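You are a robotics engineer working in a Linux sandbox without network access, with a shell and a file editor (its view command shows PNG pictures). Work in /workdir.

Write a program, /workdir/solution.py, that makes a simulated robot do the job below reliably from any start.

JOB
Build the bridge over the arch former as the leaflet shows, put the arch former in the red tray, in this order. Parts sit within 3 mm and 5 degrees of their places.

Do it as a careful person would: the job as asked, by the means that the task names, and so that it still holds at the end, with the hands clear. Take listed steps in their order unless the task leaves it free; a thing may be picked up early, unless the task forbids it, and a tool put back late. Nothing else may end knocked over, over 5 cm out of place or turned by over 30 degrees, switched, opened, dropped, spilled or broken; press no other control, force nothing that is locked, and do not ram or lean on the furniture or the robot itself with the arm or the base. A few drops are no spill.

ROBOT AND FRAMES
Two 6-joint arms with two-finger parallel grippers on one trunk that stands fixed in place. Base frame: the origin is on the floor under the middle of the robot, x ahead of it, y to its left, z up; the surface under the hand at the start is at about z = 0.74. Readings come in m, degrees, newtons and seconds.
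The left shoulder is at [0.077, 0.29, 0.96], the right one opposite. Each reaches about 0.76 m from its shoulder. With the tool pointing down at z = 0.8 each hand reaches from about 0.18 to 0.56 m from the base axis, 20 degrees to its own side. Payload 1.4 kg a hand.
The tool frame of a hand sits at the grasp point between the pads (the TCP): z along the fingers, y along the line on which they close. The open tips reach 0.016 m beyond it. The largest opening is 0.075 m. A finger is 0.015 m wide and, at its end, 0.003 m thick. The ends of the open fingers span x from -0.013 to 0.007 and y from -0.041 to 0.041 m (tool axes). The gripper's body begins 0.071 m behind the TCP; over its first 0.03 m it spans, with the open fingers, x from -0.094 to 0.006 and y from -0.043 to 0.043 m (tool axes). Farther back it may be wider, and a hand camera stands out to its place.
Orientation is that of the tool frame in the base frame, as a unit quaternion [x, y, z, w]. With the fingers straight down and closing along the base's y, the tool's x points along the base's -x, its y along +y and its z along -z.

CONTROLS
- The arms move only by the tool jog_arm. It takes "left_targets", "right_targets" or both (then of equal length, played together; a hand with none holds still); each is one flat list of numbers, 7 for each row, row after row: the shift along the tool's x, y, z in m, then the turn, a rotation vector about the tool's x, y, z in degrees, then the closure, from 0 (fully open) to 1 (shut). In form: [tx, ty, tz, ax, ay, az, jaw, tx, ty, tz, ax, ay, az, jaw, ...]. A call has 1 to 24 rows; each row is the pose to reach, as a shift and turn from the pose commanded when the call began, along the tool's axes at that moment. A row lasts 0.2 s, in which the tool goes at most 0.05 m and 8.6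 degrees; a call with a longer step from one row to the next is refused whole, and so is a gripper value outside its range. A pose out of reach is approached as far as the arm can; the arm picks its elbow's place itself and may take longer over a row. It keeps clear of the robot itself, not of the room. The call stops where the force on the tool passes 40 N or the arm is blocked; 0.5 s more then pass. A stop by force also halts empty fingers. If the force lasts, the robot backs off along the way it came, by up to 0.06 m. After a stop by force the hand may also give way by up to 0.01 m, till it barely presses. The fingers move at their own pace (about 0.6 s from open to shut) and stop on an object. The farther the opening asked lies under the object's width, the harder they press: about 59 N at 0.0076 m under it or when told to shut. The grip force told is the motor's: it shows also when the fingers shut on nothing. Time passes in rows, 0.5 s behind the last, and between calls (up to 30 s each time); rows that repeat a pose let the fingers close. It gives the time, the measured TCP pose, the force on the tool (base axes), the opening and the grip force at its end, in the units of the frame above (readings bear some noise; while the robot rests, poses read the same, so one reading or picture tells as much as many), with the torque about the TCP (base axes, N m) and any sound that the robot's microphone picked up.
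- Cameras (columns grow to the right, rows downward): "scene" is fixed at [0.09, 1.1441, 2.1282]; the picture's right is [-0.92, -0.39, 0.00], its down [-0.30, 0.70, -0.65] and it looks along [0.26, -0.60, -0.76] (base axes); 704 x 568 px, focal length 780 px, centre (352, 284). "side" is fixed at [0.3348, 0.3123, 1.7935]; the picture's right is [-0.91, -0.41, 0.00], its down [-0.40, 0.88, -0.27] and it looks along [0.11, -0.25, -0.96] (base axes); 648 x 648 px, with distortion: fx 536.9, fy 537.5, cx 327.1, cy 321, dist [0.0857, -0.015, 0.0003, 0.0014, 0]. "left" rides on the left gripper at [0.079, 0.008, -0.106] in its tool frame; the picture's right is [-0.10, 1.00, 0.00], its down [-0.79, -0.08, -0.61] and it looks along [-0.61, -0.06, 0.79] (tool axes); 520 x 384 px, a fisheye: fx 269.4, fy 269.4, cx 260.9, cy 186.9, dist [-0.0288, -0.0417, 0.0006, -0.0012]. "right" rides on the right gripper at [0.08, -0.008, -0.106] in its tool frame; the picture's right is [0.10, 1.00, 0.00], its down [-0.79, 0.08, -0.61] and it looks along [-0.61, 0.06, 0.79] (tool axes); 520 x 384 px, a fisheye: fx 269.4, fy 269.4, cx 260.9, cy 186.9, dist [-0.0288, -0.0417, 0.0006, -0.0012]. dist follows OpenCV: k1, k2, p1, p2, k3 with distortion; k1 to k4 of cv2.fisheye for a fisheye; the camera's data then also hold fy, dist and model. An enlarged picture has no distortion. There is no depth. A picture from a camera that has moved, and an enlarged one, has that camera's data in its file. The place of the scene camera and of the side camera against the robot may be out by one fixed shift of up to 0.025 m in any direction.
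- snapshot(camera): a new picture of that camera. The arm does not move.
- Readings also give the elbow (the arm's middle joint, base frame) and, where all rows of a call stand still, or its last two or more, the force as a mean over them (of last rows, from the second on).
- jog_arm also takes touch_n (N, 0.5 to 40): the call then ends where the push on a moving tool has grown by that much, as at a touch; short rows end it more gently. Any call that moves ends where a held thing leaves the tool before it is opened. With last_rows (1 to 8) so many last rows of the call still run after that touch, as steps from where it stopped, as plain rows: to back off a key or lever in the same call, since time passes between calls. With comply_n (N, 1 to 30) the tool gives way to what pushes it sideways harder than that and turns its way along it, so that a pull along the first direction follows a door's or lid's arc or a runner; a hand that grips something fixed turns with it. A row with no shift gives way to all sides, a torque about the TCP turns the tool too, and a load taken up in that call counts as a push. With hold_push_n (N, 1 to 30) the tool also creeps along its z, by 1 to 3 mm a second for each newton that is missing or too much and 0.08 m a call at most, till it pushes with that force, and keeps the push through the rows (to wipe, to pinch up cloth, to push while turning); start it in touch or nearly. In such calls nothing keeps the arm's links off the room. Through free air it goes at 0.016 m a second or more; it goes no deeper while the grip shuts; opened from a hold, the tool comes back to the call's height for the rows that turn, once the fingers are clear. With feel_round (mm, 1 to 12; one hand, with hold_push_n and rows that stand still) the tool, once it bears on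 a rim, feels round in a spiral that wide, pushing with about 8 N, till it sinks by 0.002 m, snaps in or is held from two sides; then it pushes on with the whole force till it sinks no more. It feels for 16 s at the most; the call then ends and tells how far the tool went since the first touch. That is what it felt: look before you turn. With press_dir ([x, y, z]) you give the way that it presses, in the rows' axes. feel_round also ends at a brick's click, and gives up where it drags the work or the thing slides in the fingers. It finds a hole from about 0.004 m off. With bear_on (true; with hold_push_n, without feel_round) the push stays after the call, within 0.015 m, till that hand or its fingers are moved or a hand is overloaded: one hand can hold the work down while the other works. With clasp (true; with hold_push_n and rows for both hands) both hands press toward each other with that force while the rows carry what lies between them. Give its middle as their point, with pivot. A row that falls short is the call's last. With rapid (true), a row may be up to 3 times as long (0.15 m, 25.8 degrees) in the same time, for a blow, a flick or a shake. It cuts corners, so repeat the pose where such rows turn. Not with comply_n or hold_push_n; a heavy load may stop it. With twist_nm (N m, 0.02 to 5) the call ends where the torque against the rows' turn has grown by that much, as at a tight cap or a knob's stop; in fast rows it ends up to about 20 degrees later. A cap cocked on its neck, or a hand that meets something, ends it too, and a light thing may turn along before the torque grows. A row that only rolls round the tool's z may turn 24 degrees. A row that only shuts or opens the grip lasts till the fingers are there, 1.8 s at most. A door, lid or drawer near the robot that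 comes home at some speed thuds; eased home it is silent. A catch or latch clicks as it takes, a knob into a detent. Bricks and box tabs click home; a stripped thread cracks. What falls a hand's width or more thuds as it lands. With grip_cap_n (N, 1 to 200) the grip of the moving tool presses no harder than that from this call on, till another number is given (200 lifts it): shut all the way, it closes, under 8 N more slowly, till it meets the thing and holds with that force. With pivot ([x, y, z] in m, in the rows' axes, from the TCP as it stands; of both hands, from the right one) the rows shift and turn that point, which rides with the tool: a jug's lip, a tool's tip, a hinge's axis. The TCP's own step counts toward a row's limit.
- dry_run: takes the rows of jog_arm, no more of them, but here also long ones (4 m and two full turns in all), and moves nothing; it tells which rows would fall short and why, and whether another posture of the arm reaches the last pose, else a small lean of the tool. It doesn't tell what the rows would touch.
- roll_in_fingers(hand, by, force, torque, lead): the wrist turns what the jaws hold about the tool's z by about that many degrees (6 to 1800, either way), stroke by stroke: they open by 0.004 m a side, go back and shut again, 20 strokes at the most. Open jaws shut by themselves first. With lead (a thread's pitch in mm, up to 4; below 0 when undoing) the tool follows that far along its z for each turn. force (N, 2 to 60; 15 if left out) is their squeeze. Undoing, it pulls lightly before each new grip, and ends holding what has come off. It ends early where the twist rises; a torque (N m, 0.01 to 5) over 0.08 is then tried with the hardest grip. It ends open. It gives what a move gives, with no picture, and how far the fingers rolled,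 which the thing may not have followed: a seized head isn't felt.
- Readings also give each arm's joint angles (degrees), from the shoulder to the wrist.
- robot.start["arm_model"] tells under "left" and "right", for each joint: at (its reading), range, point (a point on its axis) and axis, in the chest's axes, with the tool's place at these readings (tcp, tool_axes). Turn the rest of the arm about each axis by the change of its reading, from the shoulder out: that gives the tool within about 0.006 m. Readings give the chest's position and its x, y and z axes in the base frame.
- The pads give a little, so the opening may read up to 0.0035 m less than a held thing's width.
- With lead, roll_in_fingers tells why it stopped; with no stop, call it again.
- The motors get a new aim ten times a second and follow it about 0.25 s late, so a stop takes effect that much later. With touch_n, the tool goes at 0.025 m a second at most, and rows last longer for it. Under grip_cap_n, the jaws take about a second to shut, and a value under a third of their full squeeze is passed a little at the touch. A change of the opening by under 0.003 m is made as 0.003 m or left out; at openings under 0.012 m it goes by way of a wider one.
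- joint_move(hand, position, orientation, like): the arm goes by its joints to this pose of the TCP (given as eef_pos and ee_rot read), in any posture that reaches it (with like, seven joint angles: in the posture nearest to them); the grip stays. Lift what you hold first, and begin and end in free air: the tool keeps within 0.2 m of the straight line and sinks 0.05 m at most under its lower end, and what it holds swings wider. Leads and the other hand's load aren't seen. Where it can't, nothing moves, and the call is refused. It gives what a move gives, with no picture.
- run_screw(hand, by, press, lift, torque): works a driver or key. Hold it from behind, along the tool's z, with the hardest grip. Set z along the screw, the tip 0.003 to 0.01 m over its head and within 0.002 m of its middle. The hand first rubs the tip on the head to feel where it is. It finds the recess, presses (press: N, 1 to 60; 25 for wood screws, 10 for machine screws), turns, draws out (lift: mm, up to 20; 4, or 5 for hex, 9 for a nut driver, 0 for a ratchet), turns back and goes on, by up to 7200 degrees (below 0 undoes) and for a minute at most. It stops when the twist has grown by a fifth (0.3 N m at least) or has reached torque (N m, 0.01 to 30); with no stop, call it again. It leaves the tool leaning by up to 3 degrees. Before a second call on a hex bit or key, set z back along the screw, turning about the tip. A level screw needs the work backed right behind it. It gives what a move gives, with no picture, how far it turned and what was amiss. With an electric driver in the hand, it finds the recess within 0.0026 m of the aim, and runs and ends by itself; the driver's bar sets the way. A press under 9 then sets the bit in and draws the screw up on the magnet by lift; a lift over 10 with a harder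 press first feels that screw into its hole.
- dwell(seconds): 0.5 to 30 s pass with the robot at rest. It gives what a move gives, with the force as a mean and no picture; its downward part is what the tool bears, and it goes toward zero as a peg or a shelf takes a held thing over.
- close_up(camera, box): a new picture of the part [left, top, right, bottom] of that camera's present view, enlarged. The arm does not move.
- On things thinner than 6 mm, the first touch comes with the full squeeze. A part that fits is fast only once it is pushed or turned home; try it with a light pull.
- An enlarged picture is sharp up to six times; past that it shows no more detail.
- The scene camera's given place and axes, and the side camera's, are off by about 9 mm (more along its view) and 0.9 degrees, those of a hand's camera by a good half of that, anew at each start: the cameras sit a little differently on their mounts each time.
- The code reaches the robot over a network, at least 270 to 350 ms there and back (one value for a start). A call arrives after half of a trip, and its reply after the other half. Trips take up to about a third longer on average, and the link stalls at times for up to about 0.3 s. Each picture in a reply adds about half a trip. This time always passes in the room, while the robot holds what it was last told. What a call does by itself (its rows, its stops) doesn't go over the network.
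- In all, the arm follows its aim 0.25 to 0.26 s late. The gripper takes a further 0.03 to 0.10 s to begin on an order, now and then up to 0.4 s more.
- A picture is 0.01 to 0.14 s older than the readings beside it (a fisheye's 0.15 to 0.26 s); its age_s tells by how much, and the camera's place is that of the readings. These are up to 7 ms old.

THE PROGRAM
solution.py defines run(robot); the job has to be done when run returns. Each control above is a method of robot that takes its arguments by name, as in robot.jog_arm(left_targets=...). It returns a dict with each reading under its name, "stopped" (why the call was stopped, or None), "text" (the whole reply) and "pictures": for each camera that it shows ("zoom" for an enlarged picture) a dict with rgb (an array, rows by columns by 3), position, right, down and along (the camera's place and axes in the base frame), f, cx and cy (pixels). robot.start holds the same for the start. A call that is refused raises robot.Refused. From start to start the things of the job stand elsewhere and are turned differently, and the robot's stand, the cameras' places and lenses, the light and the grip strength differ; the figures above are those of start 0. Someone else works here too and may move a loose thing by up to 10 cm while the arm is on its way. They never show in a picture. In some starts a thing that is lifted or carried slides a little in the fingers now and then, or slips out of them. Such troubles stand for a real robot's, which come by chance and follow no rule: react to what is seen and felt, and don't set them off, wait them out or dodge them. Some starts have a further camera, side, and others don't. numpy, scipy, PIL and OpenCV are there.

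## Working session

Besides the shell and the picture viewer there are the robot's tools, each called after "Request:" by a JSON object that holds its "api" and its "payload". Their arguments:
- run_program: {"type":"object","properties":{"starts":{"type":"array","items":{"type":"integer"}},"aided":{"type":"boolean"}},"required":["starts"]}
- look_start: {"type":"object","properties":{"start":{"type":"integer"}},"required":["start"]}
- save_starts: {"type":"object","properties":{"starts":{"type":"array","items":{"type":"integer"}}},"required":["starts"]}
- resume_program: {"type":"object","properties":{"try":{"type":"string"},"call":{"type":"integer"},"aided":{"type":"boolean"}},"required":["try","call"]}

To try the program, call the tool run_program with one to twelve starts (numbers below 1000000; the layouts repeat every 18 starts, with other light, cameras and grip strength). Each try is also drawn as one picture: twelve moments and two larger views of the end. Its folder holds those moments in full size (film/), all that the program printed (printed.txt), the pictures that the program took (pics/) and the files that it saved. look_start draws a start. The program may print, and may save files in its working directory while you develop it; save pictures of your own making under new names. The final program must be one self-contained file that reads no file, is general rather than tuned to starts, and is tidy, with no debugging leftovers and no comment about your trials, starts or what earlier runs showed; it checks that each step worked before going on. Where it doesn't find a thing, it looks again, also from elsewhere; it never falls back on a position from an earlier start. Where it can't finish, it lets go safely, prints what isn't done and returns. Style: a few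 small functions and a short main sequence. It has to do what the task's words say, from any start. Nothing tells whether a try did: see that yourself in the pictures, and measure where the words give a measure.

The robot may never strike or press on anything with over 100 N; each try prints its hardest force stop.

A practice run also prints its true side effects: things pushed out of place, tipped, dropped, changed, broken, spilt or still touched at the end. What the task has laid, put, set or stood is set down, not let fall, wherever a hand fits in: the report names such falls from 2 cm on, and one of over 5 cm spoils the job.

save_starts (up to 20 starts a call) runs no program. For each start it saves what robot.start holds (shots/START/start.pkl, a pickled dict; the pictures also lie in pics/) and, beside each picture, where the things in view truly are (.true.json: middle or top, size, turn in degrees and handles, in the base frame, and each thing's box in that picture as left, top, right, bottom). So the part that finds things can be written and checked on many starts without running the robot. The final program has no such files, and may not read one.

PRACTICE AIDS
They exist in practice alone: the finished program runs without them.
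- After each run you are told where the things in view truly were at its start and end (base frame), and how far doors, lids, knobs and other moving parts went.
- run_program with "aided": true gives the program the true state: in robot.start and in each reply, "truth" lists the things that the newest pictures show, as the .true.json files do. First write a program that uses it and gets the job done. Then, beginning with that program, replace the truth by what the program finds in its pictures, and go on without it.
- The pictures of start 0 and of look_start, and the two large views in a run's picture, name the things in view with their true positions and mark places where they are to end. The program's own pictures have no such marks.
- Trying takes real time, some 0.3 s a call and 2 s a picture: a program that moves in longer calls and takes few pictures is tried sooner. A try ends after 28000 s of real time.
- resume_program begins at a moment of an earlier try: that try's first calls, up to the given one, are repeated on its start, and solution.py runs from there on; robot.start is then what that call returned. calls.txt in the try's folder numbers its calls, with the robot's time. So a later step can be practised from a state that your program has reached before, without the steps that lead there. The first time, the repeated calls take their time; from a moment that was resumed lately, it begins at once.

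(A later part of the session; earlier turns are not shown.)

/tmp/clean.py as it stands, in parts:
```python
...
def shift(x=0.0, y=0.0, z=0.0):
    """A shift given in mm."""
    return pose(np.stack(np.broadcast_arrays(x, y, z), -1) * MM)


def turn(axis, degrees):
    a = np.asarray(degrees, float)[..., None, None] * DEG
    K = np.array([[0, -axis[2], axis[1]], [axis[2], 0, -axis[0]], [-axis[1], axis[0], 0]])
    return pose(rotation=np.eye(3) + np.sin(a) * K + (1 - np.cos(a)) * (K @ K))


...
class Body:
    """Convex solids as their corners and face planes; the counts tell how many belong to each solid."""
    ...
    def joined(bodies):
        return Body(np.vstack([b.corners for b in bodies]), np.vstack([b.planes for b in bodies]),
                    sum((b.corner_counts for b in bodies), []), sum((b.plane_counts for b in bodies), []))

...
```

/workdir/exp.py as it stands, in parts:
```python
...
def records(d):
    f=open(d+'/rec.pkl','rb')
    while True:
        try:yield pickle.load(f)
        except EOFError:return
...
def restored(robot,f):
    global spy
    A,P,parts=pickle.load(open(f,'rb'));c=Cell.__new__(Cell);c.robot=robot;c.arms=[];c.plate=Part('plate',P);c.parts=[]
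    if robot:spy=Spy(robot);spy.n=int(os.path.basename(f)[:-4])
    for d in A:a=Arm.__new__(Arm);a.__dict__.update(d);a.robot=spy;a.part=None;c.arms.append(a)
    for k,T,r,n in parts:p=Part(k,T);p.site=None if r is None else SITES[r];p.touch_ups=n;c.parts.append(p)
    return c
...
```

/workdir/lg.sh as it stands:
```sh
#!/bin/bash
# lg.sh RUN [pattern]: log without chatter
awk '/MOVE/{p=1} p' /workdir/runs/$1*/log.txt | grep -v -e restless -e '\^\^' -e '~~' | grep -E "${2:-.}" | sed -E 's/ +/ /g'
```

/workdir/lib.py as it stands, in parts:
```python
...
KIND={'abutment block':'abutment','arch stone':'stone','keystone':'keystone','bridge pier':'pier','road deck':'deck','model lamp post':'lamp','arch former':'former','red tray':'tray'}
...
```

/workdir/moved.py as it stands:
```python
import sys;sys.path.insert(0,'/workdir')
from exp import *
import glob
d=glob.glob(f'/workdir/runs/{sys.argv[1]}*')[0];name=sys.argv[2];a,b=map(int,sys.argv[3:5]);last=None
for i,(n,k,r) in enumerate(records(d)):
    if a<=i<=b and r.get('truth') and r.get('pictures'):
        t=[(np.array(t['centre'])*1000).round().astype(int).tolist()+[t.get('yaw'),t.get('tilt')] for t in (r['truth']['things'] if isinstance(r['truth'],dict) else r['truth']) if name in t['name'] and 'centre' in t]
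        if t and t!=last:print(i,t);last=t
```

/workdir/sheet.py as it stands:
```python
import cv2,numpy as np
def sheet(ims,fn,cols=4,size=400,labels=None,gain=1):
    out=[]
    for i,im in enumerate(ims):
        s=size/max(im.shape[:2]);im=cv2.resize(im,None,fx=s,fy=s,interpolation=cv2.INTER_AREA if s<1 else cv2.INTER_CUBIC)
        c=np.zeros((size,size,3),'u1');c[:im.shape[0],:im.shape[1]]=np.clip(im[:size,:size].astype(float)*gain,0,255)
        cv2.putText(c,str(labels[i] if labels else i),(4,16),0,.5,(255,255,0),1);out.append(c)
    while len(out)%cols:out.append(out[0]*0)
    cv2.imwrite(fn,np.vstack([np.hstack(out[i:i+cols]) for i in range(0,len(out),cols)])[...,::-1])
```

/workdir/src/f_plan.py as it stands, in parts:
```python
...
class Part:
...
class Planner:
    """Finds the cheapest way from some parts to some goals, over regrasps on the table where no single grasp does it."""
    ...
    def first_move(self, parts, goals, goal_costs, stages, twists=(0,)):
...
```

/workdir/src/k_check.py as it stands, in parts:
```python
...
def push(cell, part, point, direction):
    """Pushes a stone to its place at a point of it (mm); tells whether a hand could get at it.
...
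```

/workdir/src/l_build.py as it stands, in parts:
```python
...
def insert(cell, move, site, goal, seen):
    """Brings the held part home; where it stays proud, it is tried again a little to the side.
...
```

Request:
{"api": "run_program", "payload": {"starts": [239,240,241,242,245,247,248,249,236,243], "aided": true}}

```text
start 239: the program ran to its end; ended at 1397 s after 659 calls; force stops 0; side effects: none; picture: runs/037_start239/film.png
truly, at the start (base frame, m): abutment block middle [0.422, -0.468, 0.764], turned 63.0 degrees; abutment block middle [0.471, -0.243, 0.764], turned 75.0 degrees; arch stone middle [0.533, 0.367, 0.753], turned -164.0 degrees; arch stone middle [0.4, 0.419, 0.753], turned -8.0 degrees; arch stone middle [0.616, 0.326, 0.753], turned 81.0 degrees; arch stone middle [0.472, 0.179, 0.753], turned 16.0 degrees; arch stone middle [0.462, 0.016, 0.753], turned -3.0 degrees; arch stone middle [0.492, 0.253, 0.753], turned -128.0 degrees; keystone middle [0.632, 0.261, 0.753], turned 64.0 degrees; bridge pier middle [0.494, -0.165, 0.772], turned -155.0 degrees; bridge pier middle [0.452, -0.382, 0.772], turned -173.0 degrees; road deck middle [0.394, -0.009, 0.749], turned -86.0 degrees; model lamp post middle [0.456, -0.089, 0.77], turned 35.0 degrees; arch former middle [0.675, -0.164, 0.784], turned -168.0 degrees; red tray top [0.64, -0.335, 0.744], turned -90.0 degrees; red tray middle [0.64, -0.335, 0.752], turned -90.0 degrees
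truly, at the end (base frame, m): abutment block middle [0.63, -0.1, 0.774], turned -90.0 degrees; abutment block middle [0.63, 0.1, 0.774], turned 90.0 degrees; arch stone middle [0.63, -0.052, 0.814], turned 90.0 degrees; arch stone middle [0.63, 0.07, 0.794], turned 90.0 degrees; arch stone middle [0.632, 0.026, 0.825], turned 90.0 degrees; arch stone middle [0.632, 0.05, 0.813], turned -90.0 degrees; arch stone middle [0.63, -0.072, 0.795], turned -90.0 degrees; arch stone middle [0.632, -0.028, 0.825], turned 90.0 degrees; keystone middle [0.632, -0.001, 0.829], turned 90.0 degrees; bridge pier middle [0.63, 0.117, 0.822], turned -90.0 degrees; bridge pier middle [0.63, -0.117, 0.822], turned -90.0 degrees; road deck middle [0.63, -0.001, 0.854], turned -90.0 degrees; model lamp post middle [0.631, -0.001, 0.884], turned 13.0 degrees; arch former middle [0.626, -0.345, 0.774], turned -60.0 degrees; red tray top [0.64, -0.335, 0.744], turned -90.0 degrees
The bridge stands and the former lies in the tray.

start 240: the program ran to its end; ended at 1505 s after 675 calls; force stops 0; side effects: none; picture: runs/037_start240/film.png
truly, at the start (base frame, m): abutment block middle [0.37, -0.19, 0.764], turned 85.0 degrees; abutment block middle [0.471, -0.2, 0.764], turned 140.0 degrees; arch stone middle [0.421, 0.291, 0.753], turned 106.0 degrees; arch stone middle [0.521, 0.45, 0.753], turned 93.0 degrees; arch stone middle [0.39, 0.219, 0.753], turned -32.0 degrees; arch stone middle [0.445, 0.526, 0.753], turned 87.0 degrees; arch stone middle [0.446, 0.382, 0.753], turned 6.0 degrees; arch stone middle [0.641, 0.311, 0.753], turned -11.0 degrees; keystone middle [0.572, 0.279, 0.753], turned -105.0 degrees; bridge pier middle [0.485, -0.097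, 0.772], turned 22.0 degrees; bridge pier middle [0.699, -0.036, 0.772], turned 95.0 degrees; road deck middle [0.472, 0.09, 0.749], turned -85.0 degrees; model lamp post middle [0.43, -0.345, 0.77], turned 14.0 degrees; arch former middle [0.616, 0.145, 0.786], turned -13.0 degrees; red tray top [0.64, -0.285, 0.744], turned -90.0 degrees; red tray middle [0.64, -0.285, 0.752], turned -90.0 degrees
truly, at the end (base frame, m): abutment block middle [0.63, 0.15, 0.774], turned 90.0 degrees; abutment block middle [0.63, -0.05, 0.774], turned -90.0 degrees; arch stone middle [0.632, 0.121, 0.795], turned -90.0 degrees; arch stone middle [0.63, -0.02, 0.795], turned -90.0 degrees; arch stone middle [0.631, 0.102, 0.814], turned 90.0 degrees; arch stone middle [0.633, 0.024, 0.825], turned -90.0 degrees; arch stone middle [0.632, -0.001, 0.813], turned -90.0 degrees; arch stone middle [0.631, 0.077, 0.825], turned -90.0 degrees; keystone middle [0.632, 0.05, 0.829], turned 90.0 degrees; bridge pier middle [0.631, -0.068, 0.822], turned -89.0 degrees; bridge pier middle [0.631, 0.168, 0.822], turned 90.0 degrees; road deck middle [0.631, 0.05, 0.854], turned -90.0 degrees; model lamp post middle [0.631, 0.05, 0.884], turned 77.0 degrees; arch former middle [0.627, -0.279, 0.774], turned -120.0 degrees; red tray top [0.64, -0.285, 0.744], turned -90.0 degrees
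The bridge stands and the former lies in the tray.

start 241: the program ran to its end; ended at 583 s after 225 calls; force stops 0; side effects: none; picture: runs/037_start241/film.png
truly, at the start (base frame, m): abutment block middle [0.419, -0.24, 0.764], turned -28.0 degrees; abutment block middle [0.442, -0.428, 0.764], turned -101.0 degrees; arch stone middle [0.472, 0.078, 0.753], turned -134.0 degrees; arch stone middle [0.56, 0.332, 0.753], turned 8.0 degrees; arch stone middle [0.476, 0.281, 0.753], turned -178.0 degrees; arch stone middle [0.398, 0.254, 0.753], turned -20.0 degrees; arch stone middle [0.395, 0.506, 0.753], turned 45.0 degrees; arch stone middle [0.501, 0.5, 0.753], turned -61.0 degrees; keystone middle [0.486, 0.354, 0.753], turned 121.0 degrees; bridge pier middle [0.476, -0.057, 0.772], turned 58.0 degrees; bridge pier middle [0.366, -0.32, 0.772], turned -164.0 degrees; road deck middle [0.396, 0.059, 0.749], turned -88.0 degrees; model lamp post middle [0.357, -0.132, 0.77], turned 30.0 degrees; arch former middle [0.689, -0.116, 0.784], turned 88.0 degrees; red tray top [0.599, -0.341, 0.744], turned 10.0 degrees; red tray middle [0.599, -0.341, 0.752], turned 10.0 degrees
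truly, at the end (base frame, m): abutment block middle [0.419, -0.24, 0.764], turned -28.0 degrees; abutment block middle [0.442, -0.428, 0.764], turned -101.0 degrees; arch stone middle [0.472, 0.078, 0.753], turned -134.0 degrees; arch stone middle [0.56, 0.332, 0.753], turned 8.0 degrees; arch stone middle [0.476, 0.281, 0.753], turned -178.0 degrees; arch stone middle [0.398, 0.254, 0.753], turned -20.0 degrees; arch stone middle [0.395, 0.506, 0.753], turned 45.0 degrees; arch stone middle [0.501, 0.5, 0.753], turned -61.0 degrees; keystone middle [0.486, 0.354, 0.753], turned 121.0 degrees; bridge pier middle [0.476, -0.057, 0.772], turned 58.0 degrees; bridge pier middle [0.366, -0.32, 0.772], turned -164.0 degrees; road deck middle [0.396, 0.059, 0.749], turned -88.0 degrees; model lamp post middle [0.357, -0.132, 0.77], turned 30.0 degrees; arch former middle [0.716, -0.171, 0.77], turned 91.0 degrees; red tray top [0.599, -0.341, 0.744], turned 10.0 degrees; red tray middle [0.599, -0.341, 0.752], turned 10.0 degrees
Not done: building the arch, setting piers, deck and lamp, drawing the former out, checking the bridge, putting the former in the tray. The trouble: no grasp takes the former there.

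start 242: the program ran to its end; ended at 1532 s after 720 calls; force stops 0; side effects: none; picture: runs/037_start242/film.png
truly, at the start (base frame, m): abutment block middle [0.444, -0.207, 0.764], turned 97.0 degrees; abutment block middle [0.366, -0.333, 0.764], turned 21.0 degrees; arch stone middle [0.478, 0.22, 0.753], turned -176.0 degrees; arch stone middle [0.419, 0.465, 0.753], turned 176.0 degrees; arch stone middle [0.366, 0.269, 0.753], turned -92.0 degrees; arch stone middle [0.543, 0.372, 0.753], turned -40.0 degrees; arch stone middle [0.364, 0.195, 0.753], turned 178.0 degrees; arch stone middle [0.578, 0.18, 0.753], turned 129.0 degrees; keystone middle [0.675, 0.043, 0.753], turned 36.0 degrees; bridge pier middle [0.45, -0.389, 0.772], turned -79.0 degrees; bridge pier middle [0.364, -0.466, 0.772], turned -116.0 degrees; road deck middle [0.375, -0.059, 0.749], turned -89.0 degrees; model lamp post middle [0.364, -0.231, 0.77], turned -93.0 degrees; arch former middle [0.564, -0.153, 0.786], turned -152.0 degrees; red tray top [0.59, -0.385, 0.744], turned -90.0 degrees; red tray middle [0.59, -0.385, 0.752], turned -90.0 degrees
truly, at the end (base frame, m): abutment block middle [0.58, 0.05, 0.774], turned 90.0 degrees; abutment block middle [0.58, -0.15, 0.774], turned -90.0 degrees; arch stone middle [0.581, -0.1, 0.813], turned 90.0 degrees; arch stone middle [0.58, -0.076, 0.825], turned -90.0 degrees; arch stone middle [0.58, -0.12, 0.794], turned 90.0 degrees; arch stone middle [0.579, -0.022, 0.826], turned -90.0 degrees; arch stone middle [0.58, 0.022, 0.796], turned -90.0 degrees; arch stone middle [0.579, 0.002, 0.814], turned 90.0 degrees; keystone middle [0.581, -0.049, 0.83], turned -90.0 degrees; bridge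 pier middle [0.58, 0.067, 0.822], turned -91.0 degrees; bridge pier middle [0.58, -0.167, 0.822], turned -90.0 degrees; road deck middle [0.58, -0.049, 0.854], turned -90.0 degrees; model lamp post middle [0.58, -0.05, 0.884], turned 63.0 degrees; arch former middle [0.578, -0.38, 0.774], turned -120.0 degrees; red tray top [0.59, -0.385, 0.744], turned -90.0 degrees; red tray middle [0.59, -0.385, 0.752], turned -90.0 degrees
The bridge stands and the former lies in the tray.

start 245: the program ran to its end; ended at 1575 s after 745 calls; force stops 0; side effects: none; picture: runs/037_start245/film.png
truly, at the start (base frame, m): abutment block middle [0.373, -0.353, 0.764], turned 7.0 degrees; abutment block middle [0.447, -0.255, 0.764], turned 81.0 degrees; arch stone middle [0.492, 0.264, 0.753], turned 73.0 degrees; arch stone middle [0.454, 0.091, 0.753], turned 166.0 degrees; arch stone middle [0.686, 0.212, 0.753], turned 18.0 degrees; arch stone middle [0.396, 0.342, 0.753], turned 172.0 degrees; arch stone middle [0.551, 0.394, 0.753], turned 90.0 degrees; arch stone middle [0.532, 0.198, 0.753], turned -46.0 degrees; keystone middle [0.44, -0.095, 0.753], turned -37.0 degrees; bridge pier middle [0.321, -0.155, 0.772], turned -175.0 degrees; bridge pier middle [0.348, -0.276, 0.772], turned -17.0 degrees; road deck middle [0.375, -0.05, 0.749], turned -90.0 degrees; model lamp post middle [0.346, -0.453, 0.77], turned -32.0 degrees; arch former middle [0.589, 0.024, 0.786], turned -15.0 degrees; red tray top [0.59, -0.385, 0.744], turned -90.0 degrees; red tray middle [0.59, -0.385, 0.752], turned -90.0 degrees
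truly, at the end (base frame, m): abutment block middle [0.58, 0.05, 0.774], turned 90.0 degrees; abutment block middle [0.58, -0.15, 0.774], turned -90.0 degrees; arch stone middle [0.581, 0.001, 0.813], turned 90.0 degrees; arch stone middle [0.579, -0.12, 0.795], turned 90.0 degrees; arch stone middle [0.58, -0.023, 0.825], turned -90.0 degrees; arch stone middle [0.58, -0.076, 0.825], turned -90.0 degrees; arch stone middle [0.58, -0.101, 0.813], turned 90.0 degrees; arch stone middle [0.58, 0.021, 0.795], turned 90.0 degrees; keystone middle [0.58, -0.05, 0.831], turned -90.0 degrees; bridge pier middle [0.581, 0.067, 0.822], turned -90.0 degrees; bridge pier middle [0.58, -0.167, 0.822], turned -89.0 degrees; road deck middle [0.58, -0.05, 0.854], turned -90.0 degrees; model lamp post middle [0.58, -0.05, 0.884], turned -10.0 degrees; arch former middle [0.577, -0.379, 0.774], turned -120.0 degrees; red tray top [0.59, -0.385, 0.744], turned -90.0 degrees; red tray middle [0.59, -0.385, 0.752], turned -90.0 degrees
The bridge stands and the former lies in the tray.

start 247: the program ran to its end; ended at 1496 s after 641 calls; force stops 0; side effects: none; picture: runs/037_start247/film.png
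truly, at the start (base frame, m): abutment block middle [0.359, -0.332, 0.764], turned 64.0 degrees; abutment block middle [0.483, -0.525, 0.764], turned 16.0 degrees; arch stone middle [0.607, 0.283, 0.753], turned 128.0 degrees; arch stone middle [0.361, 0.217, 0.753], turned 73.0 degrees; arch stone middle [0.622, 0.172, 0.753], turned 87.0 degrees; arch stone middle [0.667, 0.113, 0.753], turned -31.0 degrees; arch stone middle [0.396, 0.108, 0.753], turned 128.0 degrees; arch stone middle [0.515, 0.275, 0.753], turned 172.0 degrees; keystone middle [0.379, 0.3, 0.753], turned 129.0 degrees; bridge pier middle [0.447, -0.349, 0.772], turned -170.0 degrees; bridge pier middle [0.585, -0.242, 0.772], turned 103.0 degrees; road deck middle [0.347, -0.082, 0.749], turned -90.0 degrees; model lamp post middle [0.475, -0.286, 0.77], turned -130.0 degrees; arch former middle [0.418, -0.138, 0.785], turned -112.0 degrees; red tray top [0.59, -0.385, 0.744], turned -90.0 degrees; red tray middle [0.59, -0.385, 0.752], turned -90.0 degrees
truly, at the end (base frame, m): abutment block middle [0.58, 0.05, 0.774], turned 90.0 degrees; abutment block middle [0.58, -0.15, 0.774], turned -90.0 degrees; arch stone middle [0.581, 0.001, 0.814], turned 90.0 degrees; arch stone middle [0.581, -0.101, 0.813], turned -90.0 degrees; arch stone middle [0.581, -0.023, 0.825], turned 90.0 degrees; arch stone middle [0.58, -0.076, 0.825], turned -90.0 degrees; arch stone middle [0.58, -0.12, 0.795], turned -90.0 degrees; arch stone middle [0.579, 0.021, 0.795], turned -90.0 degrees; keystone middle [0.58, -0.05, 0.83], turned 90.0 degrees; bridge pier middle [0.58, -0.167, 0.822], turned -90.0 degrees; bridge pier middle [0.58, 0.067, 0.822], turned 90.0 degrees; road deck middle [0.58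, -0.05, 0.854], turned -90.0 degrees; model lamp post middle [0.58, -0.05, 0.884], turned 167.0 degrees; arch former middle [0.577, -0.379, 0.774], turned -120.0 degrees; red tray top [0.59, -0.385, 0.744], turned -90.0 degrees; red tray middle [0.59, -0.385, 0.752], turned -90.0 degrees
The bridge stands and the former lies in the tray.

start 248: the program ran to its end; ended at 1344 s after 616 calls; force stops 0; side effects: none; picture: runs/037_start248/film.png
truly, at the start (base frame, m): abutment block middle [0.431, -0.379, 0.764], turned -124.0 degrees; abutment block middle [0.362, -0.516, 0.764], turned -103.0 degrees; arch stone middle [0.534, 0.256, 0.753], turned -106.0 degrees; arch stone middle [0.443, 0.279, 0.753], turned 6.0 degrees; arch stone middle [0.479, 0.147, 0.753], turned -147.0 degrees; arch stone middle [0.467, 0.399, 0.753], turned 161.0 degrees; arch stone middle [0.607, 0.139, 0.753], turned 17.0 degrees; arch stone middle [0.625, 0.22, 0.753], turned -64.0 degrees; keystone middle [0.329, 0.155, 0.753], turned -106.0 degrees; bridge pier middle [0.461, -0.252, 0.772], turned 154.0 degrees; bridge pier middle [0.366, -0.298, 0.772], turned 63.0 degrees; road deck middle [0.365, -0.099, 0.749], turned -94.0 degrees; model lamp post middle [0.532, -0.222, 0.77], turned 126.0 degrees; arch former middle [0.517, 0.025, 0.786], turned -178.0 degrees; red tray top [0.59, -0.385, 0.744], turned -90.0 degrees; red tray middle [0.59, -0.385, 0.752], turned -90.0 degrees
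truly, at the end (base frame, m): abutment block middle [0.58, 0.05, 0.774], turned 90.0 degrees; abutment block middle [0.58, -0.15, 0.774], turned -90.0 degrees; arch stone middle [0.581, -0.101, 0.813], turned 90.0 degrees; arch stone middle [0.579, 0.021, 0.795], turned 90.0 degrees; arch stone middle [0.579, -0.12, 0.795], turned 90.0 degrees; arch stone middle [0.581, 0.001, 0.814], turned 90.0 degrees; arch stone middle [0.581, -0.023, 0.826], turned -90.0 degrees; arch stone middle [0.581, -0.076, 0.825], turned 90.0 degrees; keystone middle [0.581, -0.05, 0.83], turned -90.0 degrees; bridge pier middle [0.58, 0.067, 0.822], turned 90.0 degrees; bridge pier middle [0.58, -0.167, 0.822], turned 90.0 degrees; road deck middle [0.581, -0.05, 0.854], turned -90.0 degrees; model lamp post middle [0.581, -0.05, 0.884], turned 135.0 degrees; arch former middle [0.578, -0.378, 0.774], turned -120.0 degrees; red tray top [0.59, -0.385, 0.744], turned -90.0 degrees; red tray middle [0.59, -0.385, 0.752], turned -90.0 degrees
The bridge stands and the former lies in the tray.

start 249: the program ran to its end; ended at 1445 s after 682 calls; force stops 0; side effects: none; picture: runs/037_start249/film.png
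truly, at the start (base frame, m): abutment block middle [0.392, -0.176, 0.764], turned 125.0 degrees; abutment block middle [0.403, -0.367, 0.764], turned -129.0 degrees; arch stone middle [0.428, 0.367, 0.753], turned 20.0 degrees; arch stone middle [0.454, 0.159, 0.753], turned -74.0 degrees; arch stone middle [0.54, 0.509, 0.753], turned -61.0 degrees; arch stone middle [0.691, 0.355, 0.753], turned 139.0 degrees; arch stone middle [0.511, 0.304, 0.753], turned 18.0 degrees; arch stone middle [0.459, 0.476, 0.753], turned -126.0 degrees; keystone middle [0.363, 0.261, 0.753], turned -123.0 degrees; bridge pier middle [0.337, -0.281, 0.772], turned 61.0 degrees; bridge pier middle [0.466, -0.179, 0.772], turned -1.0 degrees; road deck middle [0.351, 0.05, 0.749], turned 102.0 degrees; model lamp post middle [0.321, -0.341, 0.77], turned -32.0 degrees; arch former middle [0.538, -0.021, 0.786], turned 129.0 degrees; red tray top [0.59, -0.285, 0.744], turned -90.0 degrees; red tray middle [0.59, -0.285, 0.752], turned -90.0 degrees
truly, at the end (base frame, m): abutment block middle [0.58, 0.15, 0.774], turned 90.0 degrees; abutment block middle [0.58, -0.05, 0.774], turned -90.0 degrees; arch stone middle [0.581, -0.02, 0.795], turned -90.0 degrees; arch stone middle [0.583, 0.023, 0.825], turned -90.0 degrees; arch stone middle [0.581, 0.077, 0.825], turned -90.0 degrees; arch stone middle [0.581, 0.101, 0.813], turned -90.0 degrees; arch stone middle [0.581, 0.121, 0.795], turned 90.0 degrees; arch stone middle [0.581, -0.001, 0.813], turned -90.0 degrees; keystone middle [0.581, 0.05, 0.83], turned 90.0 degrees; bridge pier middle [0.58, -0.067, 0.822], turned 90.0 degrees; bridge pier middle [0.58, 0.168, 0.822], turned 90.0 degrees; road deck middle [0.58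, 0.051, 0.854], turned 90.0 degrees; model lamp post middle [0.58, 0.051, 0.884], turned -47.0 degrees; arch former middle [0.576, -0.277, 0.774], turned -120.0 degrees; red tray top [0.59, -0.285, 0.744], turned -90.0 degrees; red tray middle [0.59, -0.285, 0.752], turned -90.0 degrees
Not in place: stone.

start 236: the program ran to its end; ended at 1367 s after 601 calls; force stops 0; side effects: none; picture: runs/037_start236/film.png
truly, at the start (base frame, m): abutment block middle [0.3, -0.305, 0.764], turned 152.0 degrees; abutment block middle [0.355, -0.404, 0.764], turned 169.0 degrees; arch stone middle [0.279, 0.135, 0.753], turned 176.0 degrees; arch stone middle [0.629, -0.141, 0.753], turned 4.0 degrees; arch stone middle [0.319, 0.048, 0.753], turned -82.0 degrees; arch stone middle [0.329, 0.216, 0.753], turned 72.0 degrees; arch stone middle [0.608, 0.065, 0.753], turned 80.0 degrees; arch stone middle [0.41, 0.072, 0.753], turned 2.0 degrees; keystone middle [0.485, 0.08, 0.753], turned 4.0 degrees; bridge pier middle [0.276, -0.523, 0.772], turned 144.0 degrees; bridge pier middle [0.373, -0.556, 0.772], turned 94.0 degrees; road deck middle [0.376, -0.218, 0.749], turned -76.0 degrees; model lamp post middle [0.302, -0.637, 0.77], turned -170.0 degrees; arch former middle [0.428, -0.116, 0.786], turned -113.0 degrees; red tray top [0.54, -0.535, 0.744], turned -90.0 degrees
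truly, at the end (base frame, m): abutment block middle [0.53, -0.3, 0.774], turned -90.0 degrees; abutment block middle [0.53, -0.1, 0.774], turned 90.0 degrees; arch stone middle [0.531, -0.226, 0.825], turned -90.0 degrees; arch stone middle [0.53, -0.129, 0.795], turned 90.0 degrees; arch stone middle [0.53, -0.251, 0.813], turned 90.0 degrees; arch stone middle [0.53, -0.148, 0.814], turned 90.0 degrees; arch stone middle [0.53, -0.173, 0.825], turned -90.0 degrees; arch stone middle [0.529, -0.27, 0.795], turned -90.0 degrees; keystone middle [0.531, -0.2, 0.83], turned 90.0 degrees; bridge pier middle [0.53, -0.317, 0.822], turned 90.0 degrees; bridge pier middle [0.53, -0.083, 0.822], turned 89.0 degrees; road deck middle [0.531, -0.201, 0.854], turned -90.0 degrees; model lamp post middle [0.531, -0.201, 0.884], turned 169.0 degrees; arch former middle [0.54, -0.519, 0.774], turned -180.0 degrees; red tray top [0.54, -0.535, 0.744], turned -90.0 degrees; red tray middle [0.54, -0.535, 0.752], turned -90.0 degrees
The bridge stands and the former lies in the tray.

start 243: the program ran to its end; ended at 1248 s after 573 calls; force stops 0; side effects: none; picture: runs/037_start243/film.png
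truly, at the start (base frame, m): abutment block middle [0.303, -0.242, 0.764], turned -97.0 degrees; abutment block middle [0.233, -0.34, 0.764], turned 91.0 degrees; arch stone middle [0.336, 0.262, 0.753], turned 43.0 degrees; arch stone middle [0.242, 0.194, 0.753], turned 124.0 degrees; arch stone middle [0.367, 0.349, 0.753], turned -161.0 degrees; arch stone middle [0.309, 0.143, 0.753], turned -103.0 degrees; arch stone middle [0.533, 0.435, 0.753], turned -112.0 degrees; arch stone middle [0.434, 0.467, 0.753], turned 76.0 degrees; keystone middle [0.525, 0.272, 0.753], turned 0.0 degrees; bridge pier middle [0.32, -0.446, 0.772], turned 53.0 degrees; bridge pier middle [0.364, -0.321, 0.772], turned -45.0 degrees; road deck middle [0.291, -0.043, 0.749], turned -66.0 degrees; model lamp post middle [0.331, -0.375, 0.77], turned -164.0 degrees; arch former middle [0.53, 0.099, 0.786], turned 41.0 degrees; red tray top [0.49, -0.335, 0.744], turned -90.0 degrees; red tray middle [0.49, -0.335, 0.752], turned -90.0 degrees
truly, at the end (base frame, m): abutment block middle [0.48, -0.1, 0.774], turned -90.0 degrees; abutment block middle [0.48, 0.1, 0.774], turned 90.0 degrees; arch stone middle [0.48, 0.051, 0.814], turned -90.0 degrees; arch stone middle [0.48, 0.027, 0.826], turned 90.0 degrees; arch stone middle [0.479, 0.07, 0.795], turned -90.0 degrees; arch stone middle [0.48, -0.07, 0.795], turned 90.0 degrees; arch stone middle [0.48, -0.051, 0.814], turned 90.0 degrees; arch stone middle [0.48, -0.027, 0.825], turned -90.0 degrees; keystone middle [0.481, 0.0, 0.83], turned -90.0 degrees; bridge pier middle [0.48, -0.117, 0.822], turned 90.0 degrees; bridge pier middle [0.479, 0.117, 0.822], turned -90.0 degrees; road deck middle [0.479, -0.001,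 0.854], turned -90.0 degrees; model lamp post middle [0.479, -0.001, 0.884], turned -137.0 degrees; arch former middle [0.476, -0.328, 0.774], turned -120.0 degrees; red tray top [0.49, -0.335, 0.744], turned -90.0 degrees; red tray middle [0.49, -0.335, 0.752], turned -90.0 degrees
The bridge stands and the former lies in the tray.
```

```bash
cd /workdir; ./lg.sh 037_start241 'MOVE|TROUBLE|STOP|lying|held|SURVEY|found .* former' | cut -c1-210 | head -24; python3 moved.py 037_start241 former 0 230 2>&1 | head; for s in 240 249; do echo == $s; ./lg.sh 037_start$s 'TROUBLE|STOP|FUSED|LOST|REPICK|PUSH|MISSING|STEP' | cut -c1-150; done
```

```text
[62] MOVE right former w40 twist -12 from [ 653.06 -124.8 ] to [ 522.58 -178.17 740. ] last=False tilt 0 lean d42 real 239 cpu 28 sim 125
[65] #30 lying former 0.15 321 [ 4.64 1.76 2.41 0.13 0.15 -2.89]
[65] TROUBLE the former is not where it was seen
[88] #33 found 0.78 former 0.81 53 [ 0.47 -1.12 0.21 0.65 0.19 3.47]
[88] TROUBLE no grasp takes the former there
[110] #48 found 0.83 former 0.88 51 [ 2.54 2.24 -1.13 0.2 0.27 -1.57]
[110] TROUBLE no grasp takes the former there
[132] #63 found 0.78 former 0.81 53 [ 0.54 -0.9 0.05 0.6 0.3 3.47]
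[132] TROUBLE no grasp takes the former there
[154] #78 found 0.80 former 0.85 52 [ 1.09 -0.21 -0.14 0.76 -0.07 -0.97]
[154] TROUBLE no grasp takes the former there
[176] #93 found 0.78 former 0.79 53 [ 0.58 -1.11 0.57 0.55 0.19 3.3 ]
[176] TROUBLE no grasp takes the former there
[198] #108 found 0.81 former 0.87 53 [ 1.14 -0.38 0.11 0.9 -0.1 -0.99]
[198] TROUBLE no grasp takes the former there
[220] #123 found 0.80 former 0.85 52 [ 0.98 -0.33 -0.09 0.85 -0.12 -0.98]
[220] TROUBLE no grasp takes the former there
0 [[689, -116, 784, 88.0, 12]]
64 [[716, -171, 770, 91.0, 0]]
== 240
[168] TROUBLE the stone is not where it was seen
[349] FUSED ston7 [ 1.63 1.18 0.45 -0.05 0.1 -0.39] 3
[403] FUSED keys9 [ 1.37 -0.2 0.82 -0.01 -3.93 0.09] 3
[409] FUSED ston7 [ 2.03 -0.03 -0.33 0.16 -0.06 0.2 ] 3
[409] PUSH keys9 [ 1.37 -0.2 0.82 -0.01 -3.93 0.09] [-0. -0. -1.] left 40 0 0 4.0
[425] STEP 2
[530] FUSED ston4 [ 2.58 1.04 0.78 -0.01 0.11 -0.27] 3
[546] FUSED ston5 [2.01 0.44 0.07 0.25 0.13 0.33] 3
[553] FUSED ston7 [ 2.21 -0.22 0.96 -0.28 -2.7 -0.58] 3
[558] STEP 3
[600] STEP 4
[613] FUSED ston4 [ 2.63 1.05 0.97 0.26 0.19 -0.02] 3
[620] FUSED ston8 [ 1.13 -0.09 0.07 0.05 -0.06 -0.12] 3
[640] FUSED keys9 [ 1.58 0.06 0.62 0.03 -1.36 0.14] 3
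[647] FUSED ston7 [ 1.14 -0.13 0.47 -0.18 -0.88 -0.91] 3
[653] STEP 5
== 249
[238] FUSED ston4 [-0.3 -1.09 0.54 0.6 -0.09 0.48] 3
[323] FUSED ston6 [ 0.61 -1.12 0.3 0.2 -0.08 0.15] 3
[330] FUSED ston4 [ 0.42 -0.18 -0.01 0.03 -0.04 0.13] 3
[406] FUSED ston7 [ 2.14 -0.16 -0.2 0.05 0.12 0.07] 3
[418] FUSED keys9 [ 1.11 -0.06 0.31 -0.26 -0.41 0.04] 3
[426] FUSED ston7 [ 2.32 -0.28 0.06 0.05 -0.21 -0.2 ] 3
[433] FUSED ston5 [ 1.17 0.27 0.42 -0.07 1.16 -0.13] 3
[433] STEP 2
[554] FUSED abut2 [ 0.41 0.5 0.02 -0.43 1.01 0.32] 3
[558] STEP 3
[603] STEP 4
[620] FUSED keys9 [ 1.35 0.05 0.01 -0.38 -1.84 -0.28] 3
[640] FUSED keys9 [ 0.95 0.13 -0.39 -0.09 -0.35 -0.16] 3
[649] FUSED ston7 [ 3. -0.73 0.07 0.07 -0.86 -0.13] 3
[656] FUSED ston3 [ 1.79 -0.55 0.34 0.08 0.06 0.28] 3
[660] STEP 5
```

View /workdir/runs/037_start241/film.png

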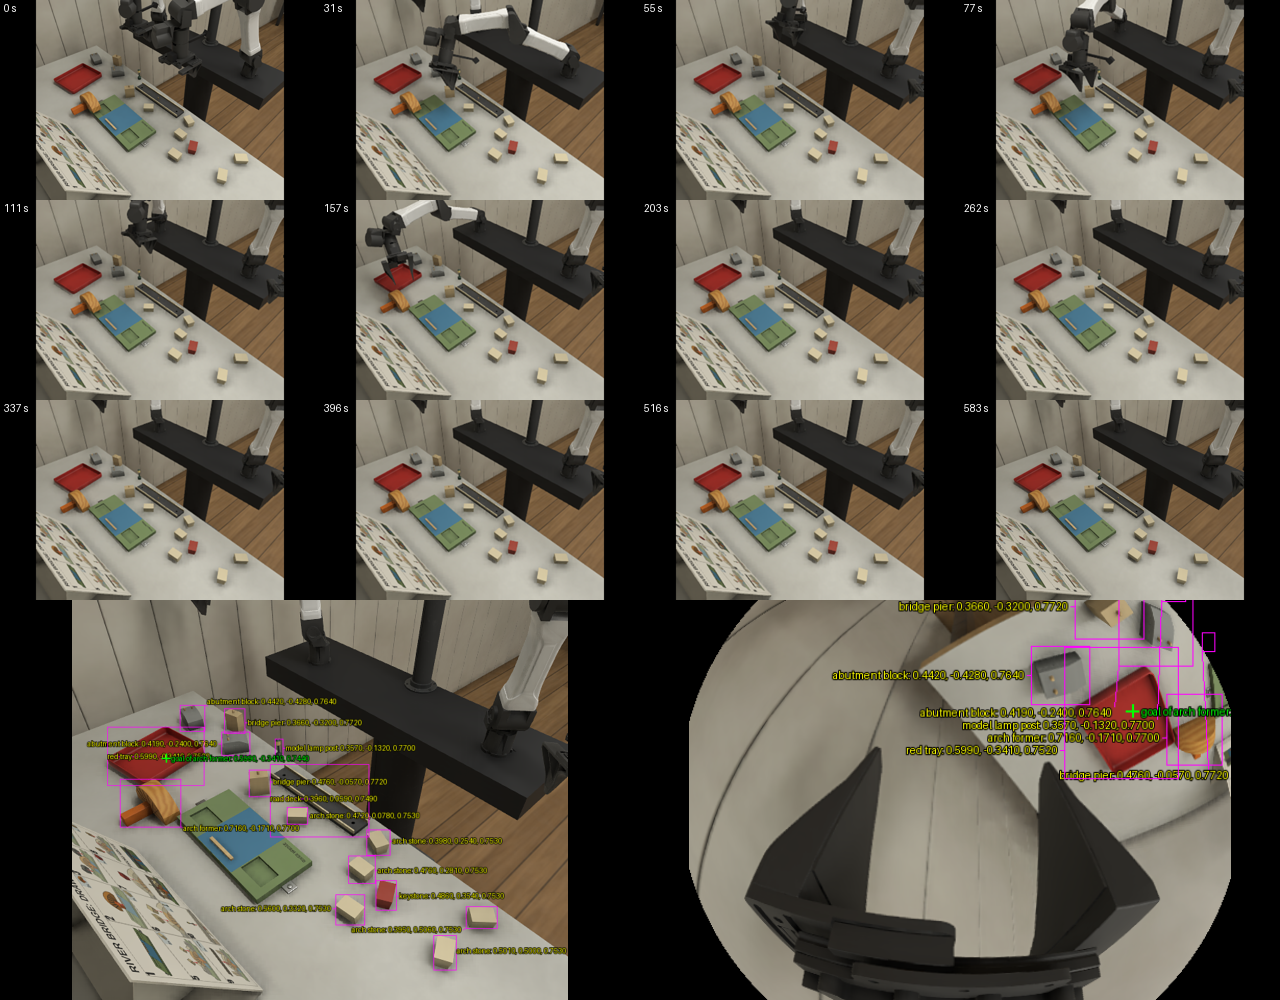

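```bash
cd /workdir && ls runs/037_start241/snaps; cat > t_far.py <<'E'
import sys;sys.path.insert(0,'/workdir')
import exp
from exp import *
c=restored(None,'/workdir/runs/037_start241/snaps/62.pkl')
def feasible(c,part):
    planner=Planner(c.arms,Body.joined([TABLE]),[])
    stages=shift(400,[-200,200],740)[:,None]@turn(Z,np.arange(0,360,30));stages=stages.reshape(-1,4,4)
    for tw in(0,42):
        m=planner.first_move([part],stages,np.zeros(len(stages)),stages[:0],range(-tw,tw+1,6))
        if m:return ('h' if m.width<30 else 'X') if not tw else 't'
    return '.'
if __name__=='__main__':
  for kind,P in(('former',[(684,-170),(700,-170),(720,-170),(650,0),(670,0),(690,0),(710,0),(720,-300)]),('abutment',[(700,0),(720,-170)]),('stone',[(700,0),(720,0),(740,0),(760,-170)])):
    for x,y in P:
        print(kind,x,y,''.join(feasible(c,Part(kind,shift(x,y,740)@turn(Z,a))) for a in range(0,360,10)),flush=True)
E
export OMP_NUM_THREADS=1 OPENBLAS_NUM_THREADS=1; time timeout 570 python3 t_far.py; grep -l "is not where it was seen" runs/03[2357]_*/log.txt | while read f; do echo -n "${f:5:12} "; grep -m1 "is not where" $f | cut -c1-60; done
```

```text
110.pkl
132.pkl
154.pkl
176.pkl
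198.pkl
220.pkl
62.pkl
88.pkl
former 684 -170 hhhhhXXXXXXXXXXXtt....tXXXXXXXXXXXhh
former 700 -170 hhhhhhXXXXXXXXXXtt....tXXXXXXXXXXXhh
former 720 -170 hhhhhhXXXXXXXXXXt......tXXXXXXXXXhhh
former 650 0 hhXXXXXXXXXXXXXXXttXXXXXXXXXXXXXXXhh
former 670 0 hhXXXXXXXXXXXXXXXt.tXXXXXXXXXXXXXXhh
former 690 0 hhhXXXXXXXXXXXXXt..ttXXXXXXXXXXXXhhh
former 710 0 hhhhXXXXXXXXXXXt....tXXXXXXXXXXXhhhh
former 720 -300 hhhhhXXXXXXXXXXt.....tXXXXXXXXXXXhhh
abutment 700 0 X.ttXXXXXXXXXXXXXXX.tttXXXXttt.tXXXX
abutment 720 -170 XXXXXttXXXXXXXXtXXXXXXXttXXXXXXXttXX
stone 700 0 XttttXXXXXttttXXXXXttttXXXXXttttXXXX
stone 720 0 ....................................
stone 740 0 ....................................
stone 760 -170 ....................................
032_start121 [86] TROUBLE the abutment is not where it was seen
032_start122 [203] TROUBLE the former is not where it was seen
032_start123 [212] TROUBLE the stone is not where it was seen
032_start124 [217] TROUBLE the stone is not where it was seen
032_start132 [472] TROUBLE the lamp is not where it was seen
032_start135 [267] TROUBLE the keystone is not where it was seen
033_start140 [99] TROUBLE the abutment is not where it was seen
033_start148 [243] TROUBLE the stone is not where it was seen
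033_start150 [145] TROUBLE the abutment is not where it was seen
033_start152 [149] TROUBLE the abutment is not where it was seen
033_start156 [124] TROUBLE the abutment is not where it was seen
035_start204 [145] TROUBLE the abutment is not where it was seen
035_start221 [242] TROUBLE the stone is not where it was seen
035_start222 [560] TROUBLE the pier is not where it was seen
035_start224 [129] TROUBLE the abutment is not where it was seen
037_start236 [91] TROUBLE the abutment is not where it was seen
037_start240 [168] TROUBLE the stone is not where it was seen
037_start241 [65] TROUBLE the former is not where it was seen
037_start243 [161] TROUBLE the stone is not where it was seen
037_start247 [182] TROUBLE the stone is not where it was seen
real	0m20.125s
user	0m19.157s
sys	0m0.960s
```

```bash
cd /workdir && cat moved.py; cat > moves.py <<'E'
import sys,glob,re;sys.path.insert(0,'/workdir')
from exp import *
for d in sorted(glob.glob('runs/02[5]_*')+glob.glob('runs/03[2357]_*')):
    if not os.path.exists(d+'/rec.pkl'):continue
    L=open(d+'/log.txt').read();m=re.search(r'\[(\d+)\] TROUBLE the (\w+) is not where',L)
    if not m:continue
    n0=int(m[1]);k=m[2];mv=[x for x in re.findall(r'\[(\d+)\] MOVE (\w+) (\w+) w\d+ twist \S+ from \[([^\]]*)\]',L) if int(x[0])<=n0][-1]
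    old=np.array(mv[3].split(),float);before=set();new=None
    for n,(mm,kk,r) in enumerate(records(d)):
        T=r.get('truth');T=T['things'] if isinstance(T,dict) else T
        if not T:continue
        P={tuple(t['centre'][:2]) for t in T if KIND.get(t['name'])==k and 'centre' in t}
        if n<=int(mv[0]):before|=P
        elif n<n0+25:
            for p in P:
                if min(np.hypot(p[0]-b[0],p[1]-b[1]) for b in before)>.004:new=p
    if new:o=min(before,key=lambda b:np.hypot(b[0]*1000-old[0],b[1]*1000-old[1]));print(d[5:],k,o,'->',new,np.round((np.array(new)-o)*1000))
E
python3 moves.py
```

```text
import sys;sys.path.insert(0,'/workdir')
from exp import *
import glob
d=glob.glob(f'/workdir/runs/{sys.argv[1]}*')[0];name=sys.argv[2];a,b=map(int,sys.argv[3:5]);last=None
for i,(n,k,r) in enumerate(records(d)):
    if a<=i<=b and r.get('truth') and r.get('pictures'):
        t=[(np.array(t['centre'])*1000).round().astype(int).tolist()+[t.get('yaw'),t.get('tilt')] for t in (r['truth']['things'] if isinstance(r['truth'],dict) else r['truth']) if name in t['name'] and 'centre' in t]
        if t and t!=last:print(i,t);last=t
025_start109 abutment (0.347, -0.221) -> (0.288, -0.15) [-59.  71.]
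025_start110 stone (0.319, 0.048) -> (0.277, -0.015) [-42. -63.]
025_start116 abutment (0.42, 0.143) -> (0.444, 0.123) [ 24. -20.]
032_start121 abutment (0.359, -0.332) -> (0.385, -0.406) [ 26. -74.]
032_start123 stone (0.511, 0.304) -> (0.464, 0.377) [-47.  73.]
032_start124 stone (0.532, 0.319) -> (0.607, 0.307) [ 75. -12.]
032_start135 keystone (0.525, 0.272) -> (0.585, 0.287) [60. 15.]
033_start140 abutment (0.338, 0.094) -> (0.399, 0.078) [ 61. -16.]
033_start148 stone (0.479, 0.404) -> (0.413, 0.381) [-66. -23.]
033_start150 abutment (0.471, -0.2) -> (0.498, -0.281) [ 27. -81.]
033_start152 abutment (0.422, 0.143) -> (0.443, 0.104) [ 21. -39.]
033_start156 abutment (0.32, -0.486) -> (0.41, -0.494) [90. -8.]
035_start224 abutment (0.366, -0.333) -> (0.333, -0.372) [-33. -39.]
037_start236 abutment (0.3, -0.305) -> (0.288, -0.341) [-12. -36.]
037_start240 stone (0.446, 0.382) -> (0.523, 0.356) [ 77. -26.]
037_start241 former (0.689, -0.116) -> (0.716, -0.171) [ 27. -55.]
037_start243 stone (0.309, 0.143) -> (0.368, 0.205) [59. 62.]
037_start247 stone (0.361, 0.217) -> (0.416, 0.234) [55. 17.]
```

```bash
cd /workdir && cat > stats5.py <<'E'
import re,glob,sys,numpy as np
def arr(l):return np.array(re.findall(r'-?\d+\.?\d*(?:e-?\d+)?',l[l.index('[',2):l.index(']',l.index('[',2))]),float)
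for d in sorted(sum((glob.glob(f'/workdir/runs/{r}*') for r in sys.argv[1:]),[])):
    L=open(d+'/log.txt').read().split('\n');T={};first={};S={};M={};push=[];pend=None
    for l in L:
        if 'TRUTH' in l:
            t={int(a):int(float(b)) for a,b in re.findall(r' [ks](\d+)\((-?\d+),',l)};T.update(t)
        m=re.search(r'(SITS|FUSED) (ston|keys)(\d+) \[',l)
        if m:
            M[int(m[3])]=arr(l)[0]
            if int(m[3]) not in first:first[int(m[3])]=None
        if 'TRUTH' in l:
            for r in first:
                if first[r] is None and r in t:first[r]=t[r]
            if pend and pend[2]:push.append(f'{pend[0]}{pend[1]}>{T[pend[0]]}');pend=None
        m=re.search(r'PUSH \D+(\d+) \[.*\] \[\s*(\S+)',l)
        if m:pend=[int(m[1]),{'1':'F','-1':'B'}.get(m[2].rstrip('.'),'D')+str(T.get(int(m[1]))),False]
        if pend and 'SITS' in l:pend[2]=True
        m=re.search(r'STEP (\d)',l)
        if m:S[int(m[1])]=dict(T),dict(M)
    f=lambda D,fmt='{:2d}':' '.join(fmt.format(D[r]) if D.get(r) is not None else ' ?' for r in range(3,10))
    if 5 in S:print(d[14:],'| placed',f(first),'| arch',f(S[2][0]),'| seen',f(S[2][1],'{:4.1f}'),'| deck',f(S[3][0]),'| end',f(T),'|',*push)
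E
python3 stats5.py 033 035 037
```

```text
033_start137 | placed  0  0  0  1  1  1  0 | arch  0  0  0  1  0  0  0 | seen  0.3 -0.1 -0.1  1.2  0.1 -0.1  0.8 | deck  0  0  0  1  0  0  0 | end  0 -1  0  0  0  0 -1 |
033_start140 | placed -1 -1  0  1  1  3  0 | arch -1 -2  0  0  0 -1  0 | seen -0.3 -0.5  0.4  1.0  0.4 -0.7 -0.5 | deck -1 -1  0  0  0 -1  0 | end -1 -2  0  0 -1 -2 -1 | 8B3>-1
033_start148 | placed  0  0  0  1  0  1  0 | arch  0  0  1  1  1  1  1 | seen -0.1  0.8  0.2  1.7  0.4  1.4  0.7 | deck  0  0  1  1  1  1  1 | end  0  0  0  1  0  0  0 | 9D0>1
033_start149 | placed  0  0  1  2  0  1  1 | arch  0  0  2  0  0  1  1 | seen  1.7 -0.2  2.9 -0.4  0.9 -0.5  0.6 | deck  0  0  2  0  0  1  1 | end  0  0  2  0  0  1  1 |
033_start150 | placed  0  1  2  1  2 -1  1 | arch  1  1  3  1  3  0  1 | seen  1.7  1.5  0.6  1.4  1.5 -0.3  0.7 | deck  1  1  3  1  3  0  1 | end  1  1  2  0  2 -1  0 |
033_start151 | placed  1  1  2  1  1  1  1 | arch  1  1  2  1  1  1  1 | seen -0.7  1.5  0.1  1.8 -1.1  2.0  1.0 | deck  1  1  2  1  1  1  1 | end  1  1  2  1  1  1  1 |
033_start152 | placed  0  0  1  1  1  1  2 | arch  0  0  1  1  1  1  2 | seen  1.1  0.3  1.6  0.9  1.0  0.9  2.2 | deck  0  0  1  1  1  1  2 | end  0  0  1  1  1  1  1 | 9D2>2
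033_start154 | placed  0  0 -1  1  1  1  0 | arch  0  0 -1  0  1  0  0 | seen  1.0  0.5 -0.1  1.3  1.0  1.0  0.7 | deck  1  0 -1  0  1  1  1 | end  0  0 -1  0  1  0  0 |
033_start156 | placed -1  0  0  0  1  0  1 | arch -1  0  0  0  1  1  1 | seen -0.7  0.6  0.7  1.2  1.1  1.0  1.6 | deck -1  0  0  0  1  1  1 | end -1  0  0  0  1  0  1 | 9D1>1
033_start161 | placed  0  0  1  0  0  0  0 | arch  0  0  1  0  1 -1  0 | seen  0.3  0.4  1.0  0.6  0.8 -0.3  0.3 | deck  0  0  1  0  1  0  0 | end  0  0  1  0  1 -1  0 |
035_start204 | placed -1  0  0  0  2  0  1 | arch -1  0  0  0  2  0  1 | seen -0.2  0.5  1.5  0.4  1.3  0.1  1.5 | deck -1  1  0  0  2  0  1 | end -1  0  0  0  2  0  1 |
035_start221 | placed  0  1 -2  4 -1  2  5 | arch  0  0 -2 -2 -2  1 -1 | seen  0.8  1.3 -1.4  0.2 -0.6  2.3  0.1 | deck  0  0 -2 -1 -2  1  0 | end  0  0 -3 -2 -2  0 -1 | 6B4>-1 9D5>5 9B5>-1
035_start223 | placed -1 -1  4 -1  1  6  2 | arch -1 -1 -1 -1  0 -2 -2 | seen -0.1 -0.5  0.4 -0.0  0.9 -0.9 -1.2 | deck -1 -1 -1 -1  0 -2 -1 | end -1 -1 -1  0  0 -1  2 | 5B4>-2 5F-3>-1 8B6>-1 9B2>-2 9F-4>1 8F-2>-1
035_start224 | placed  0  5 -1  5  2  2  5 | arch  0  0 -1 -1  1  1  0 | seen  0.6  2.5 -0.8  1.1  1.3  1.7  0.8 | deck  0  0 -1 -1  1  1  0 | end  0  0 -2 -1  0  0  0 | 4B5>0 6B5>0 9B5>0
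035_start225 | placed  4  0  1  1  5  1  4 | arch  1  0  0  1  0  0  0 | seen  2.1  0.5  1.2  1.7  1.0  1.1  1.2 | deck  1  0  0  1  0  0  0 | end  1  0  0  1 -1 -1 -1 | 3B4>1 7B5>1 9B4>0
037_start236 | placed -1  0  1  1  2  0  2 | arch -1  0  1  1  1  1  2 | seen -0.4  0.6  1.1  1.5  1.6 -0.4  2.3 | deck -1  0  1  1  1  1  2 | end -1  0  0  0  1  0  1 |
037_start239 | placed -2 -1  0  0  2  1  1 | arch -1  0  0  1  2  2  2 | seen  0.2 -0.5  1.1  2.3  2.0 -0.1  1.9 | deck  0  0  0  2  2  2  2 | end  0  0  0  2  2  2  2 | 3D-2>-2 3F-2>-1 7B2>1 9D1>1 4F-1>0
037_start240 | placed -1  2  1  0  2  1  1 | arch  0  2  2  1  3  1  2 | seen -0.2  2.4  0.6  1.4  1.7  1.0  1.3 | deck  0  2  2  1  4  1  2 | end  0  2  2  1  3  1  2 | 9D1>2
037_start242 | placed  0  0  1  0  1  1  2 | arch  0  0  1  0  1  1  2 | seen -0.9  1.4  0.7  1.0  0.7  1.1  1.9 | deck  0  0  1  0  1  1  2 | end  0  0  1 -1  0 -1  1 | 9D2>2
037_start243 | placed  0 -1  0  0  0  1  1 | arch  0 -1  0  0  0  1  1 | seen  0.2 -0.7  1.0  0.7  0.4  1.2  1.8 | deck  0 -1  0  0  0  1  1 | end  0 -1  0  0  0  0  1 |
037_start245 | placed -1  0  1  1  1  0  0 | arch -1  0  1  1  0  0  1 | seen  0.6  0.6  1.2  2.1  0.6  0.9  0.8 | deck -1  0  1  1  0  0  1 | end -1  0  0  1  0  0  0 | 9D0>1 9D1>1
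037_start247 | placed  0 -1  1  1  1  2  1 | arch  0 -1  1  1  1  2  1 | seen -0.0 -0.1  0.4  0.7  0.5 -0.3  1.2 | deck  0 -1  1  1  1  2  1 | end  0 -1  1  1  0  1  0 |
037_start248 | placed -1 -1  1  1  1  1  1 | arch -1 -1  1  1  1  1  1 | seen -0.4 -0.4  1.1  0.5  1.1  0.1  1.2 | deck -1  0  1  1  2  1  1 | end -1 -1  1  1  1  1  1 |
037_start249 | placed  0  0  0  1  2  1  1 | arch  1  0  1  1  3  1  1 | seen  1.5  0.6  1.2  0.7  2.3  0.8  1.1 | deck  1  1  2  1  3  1  1 | end  1  1  1  1  3  1  1 |
```

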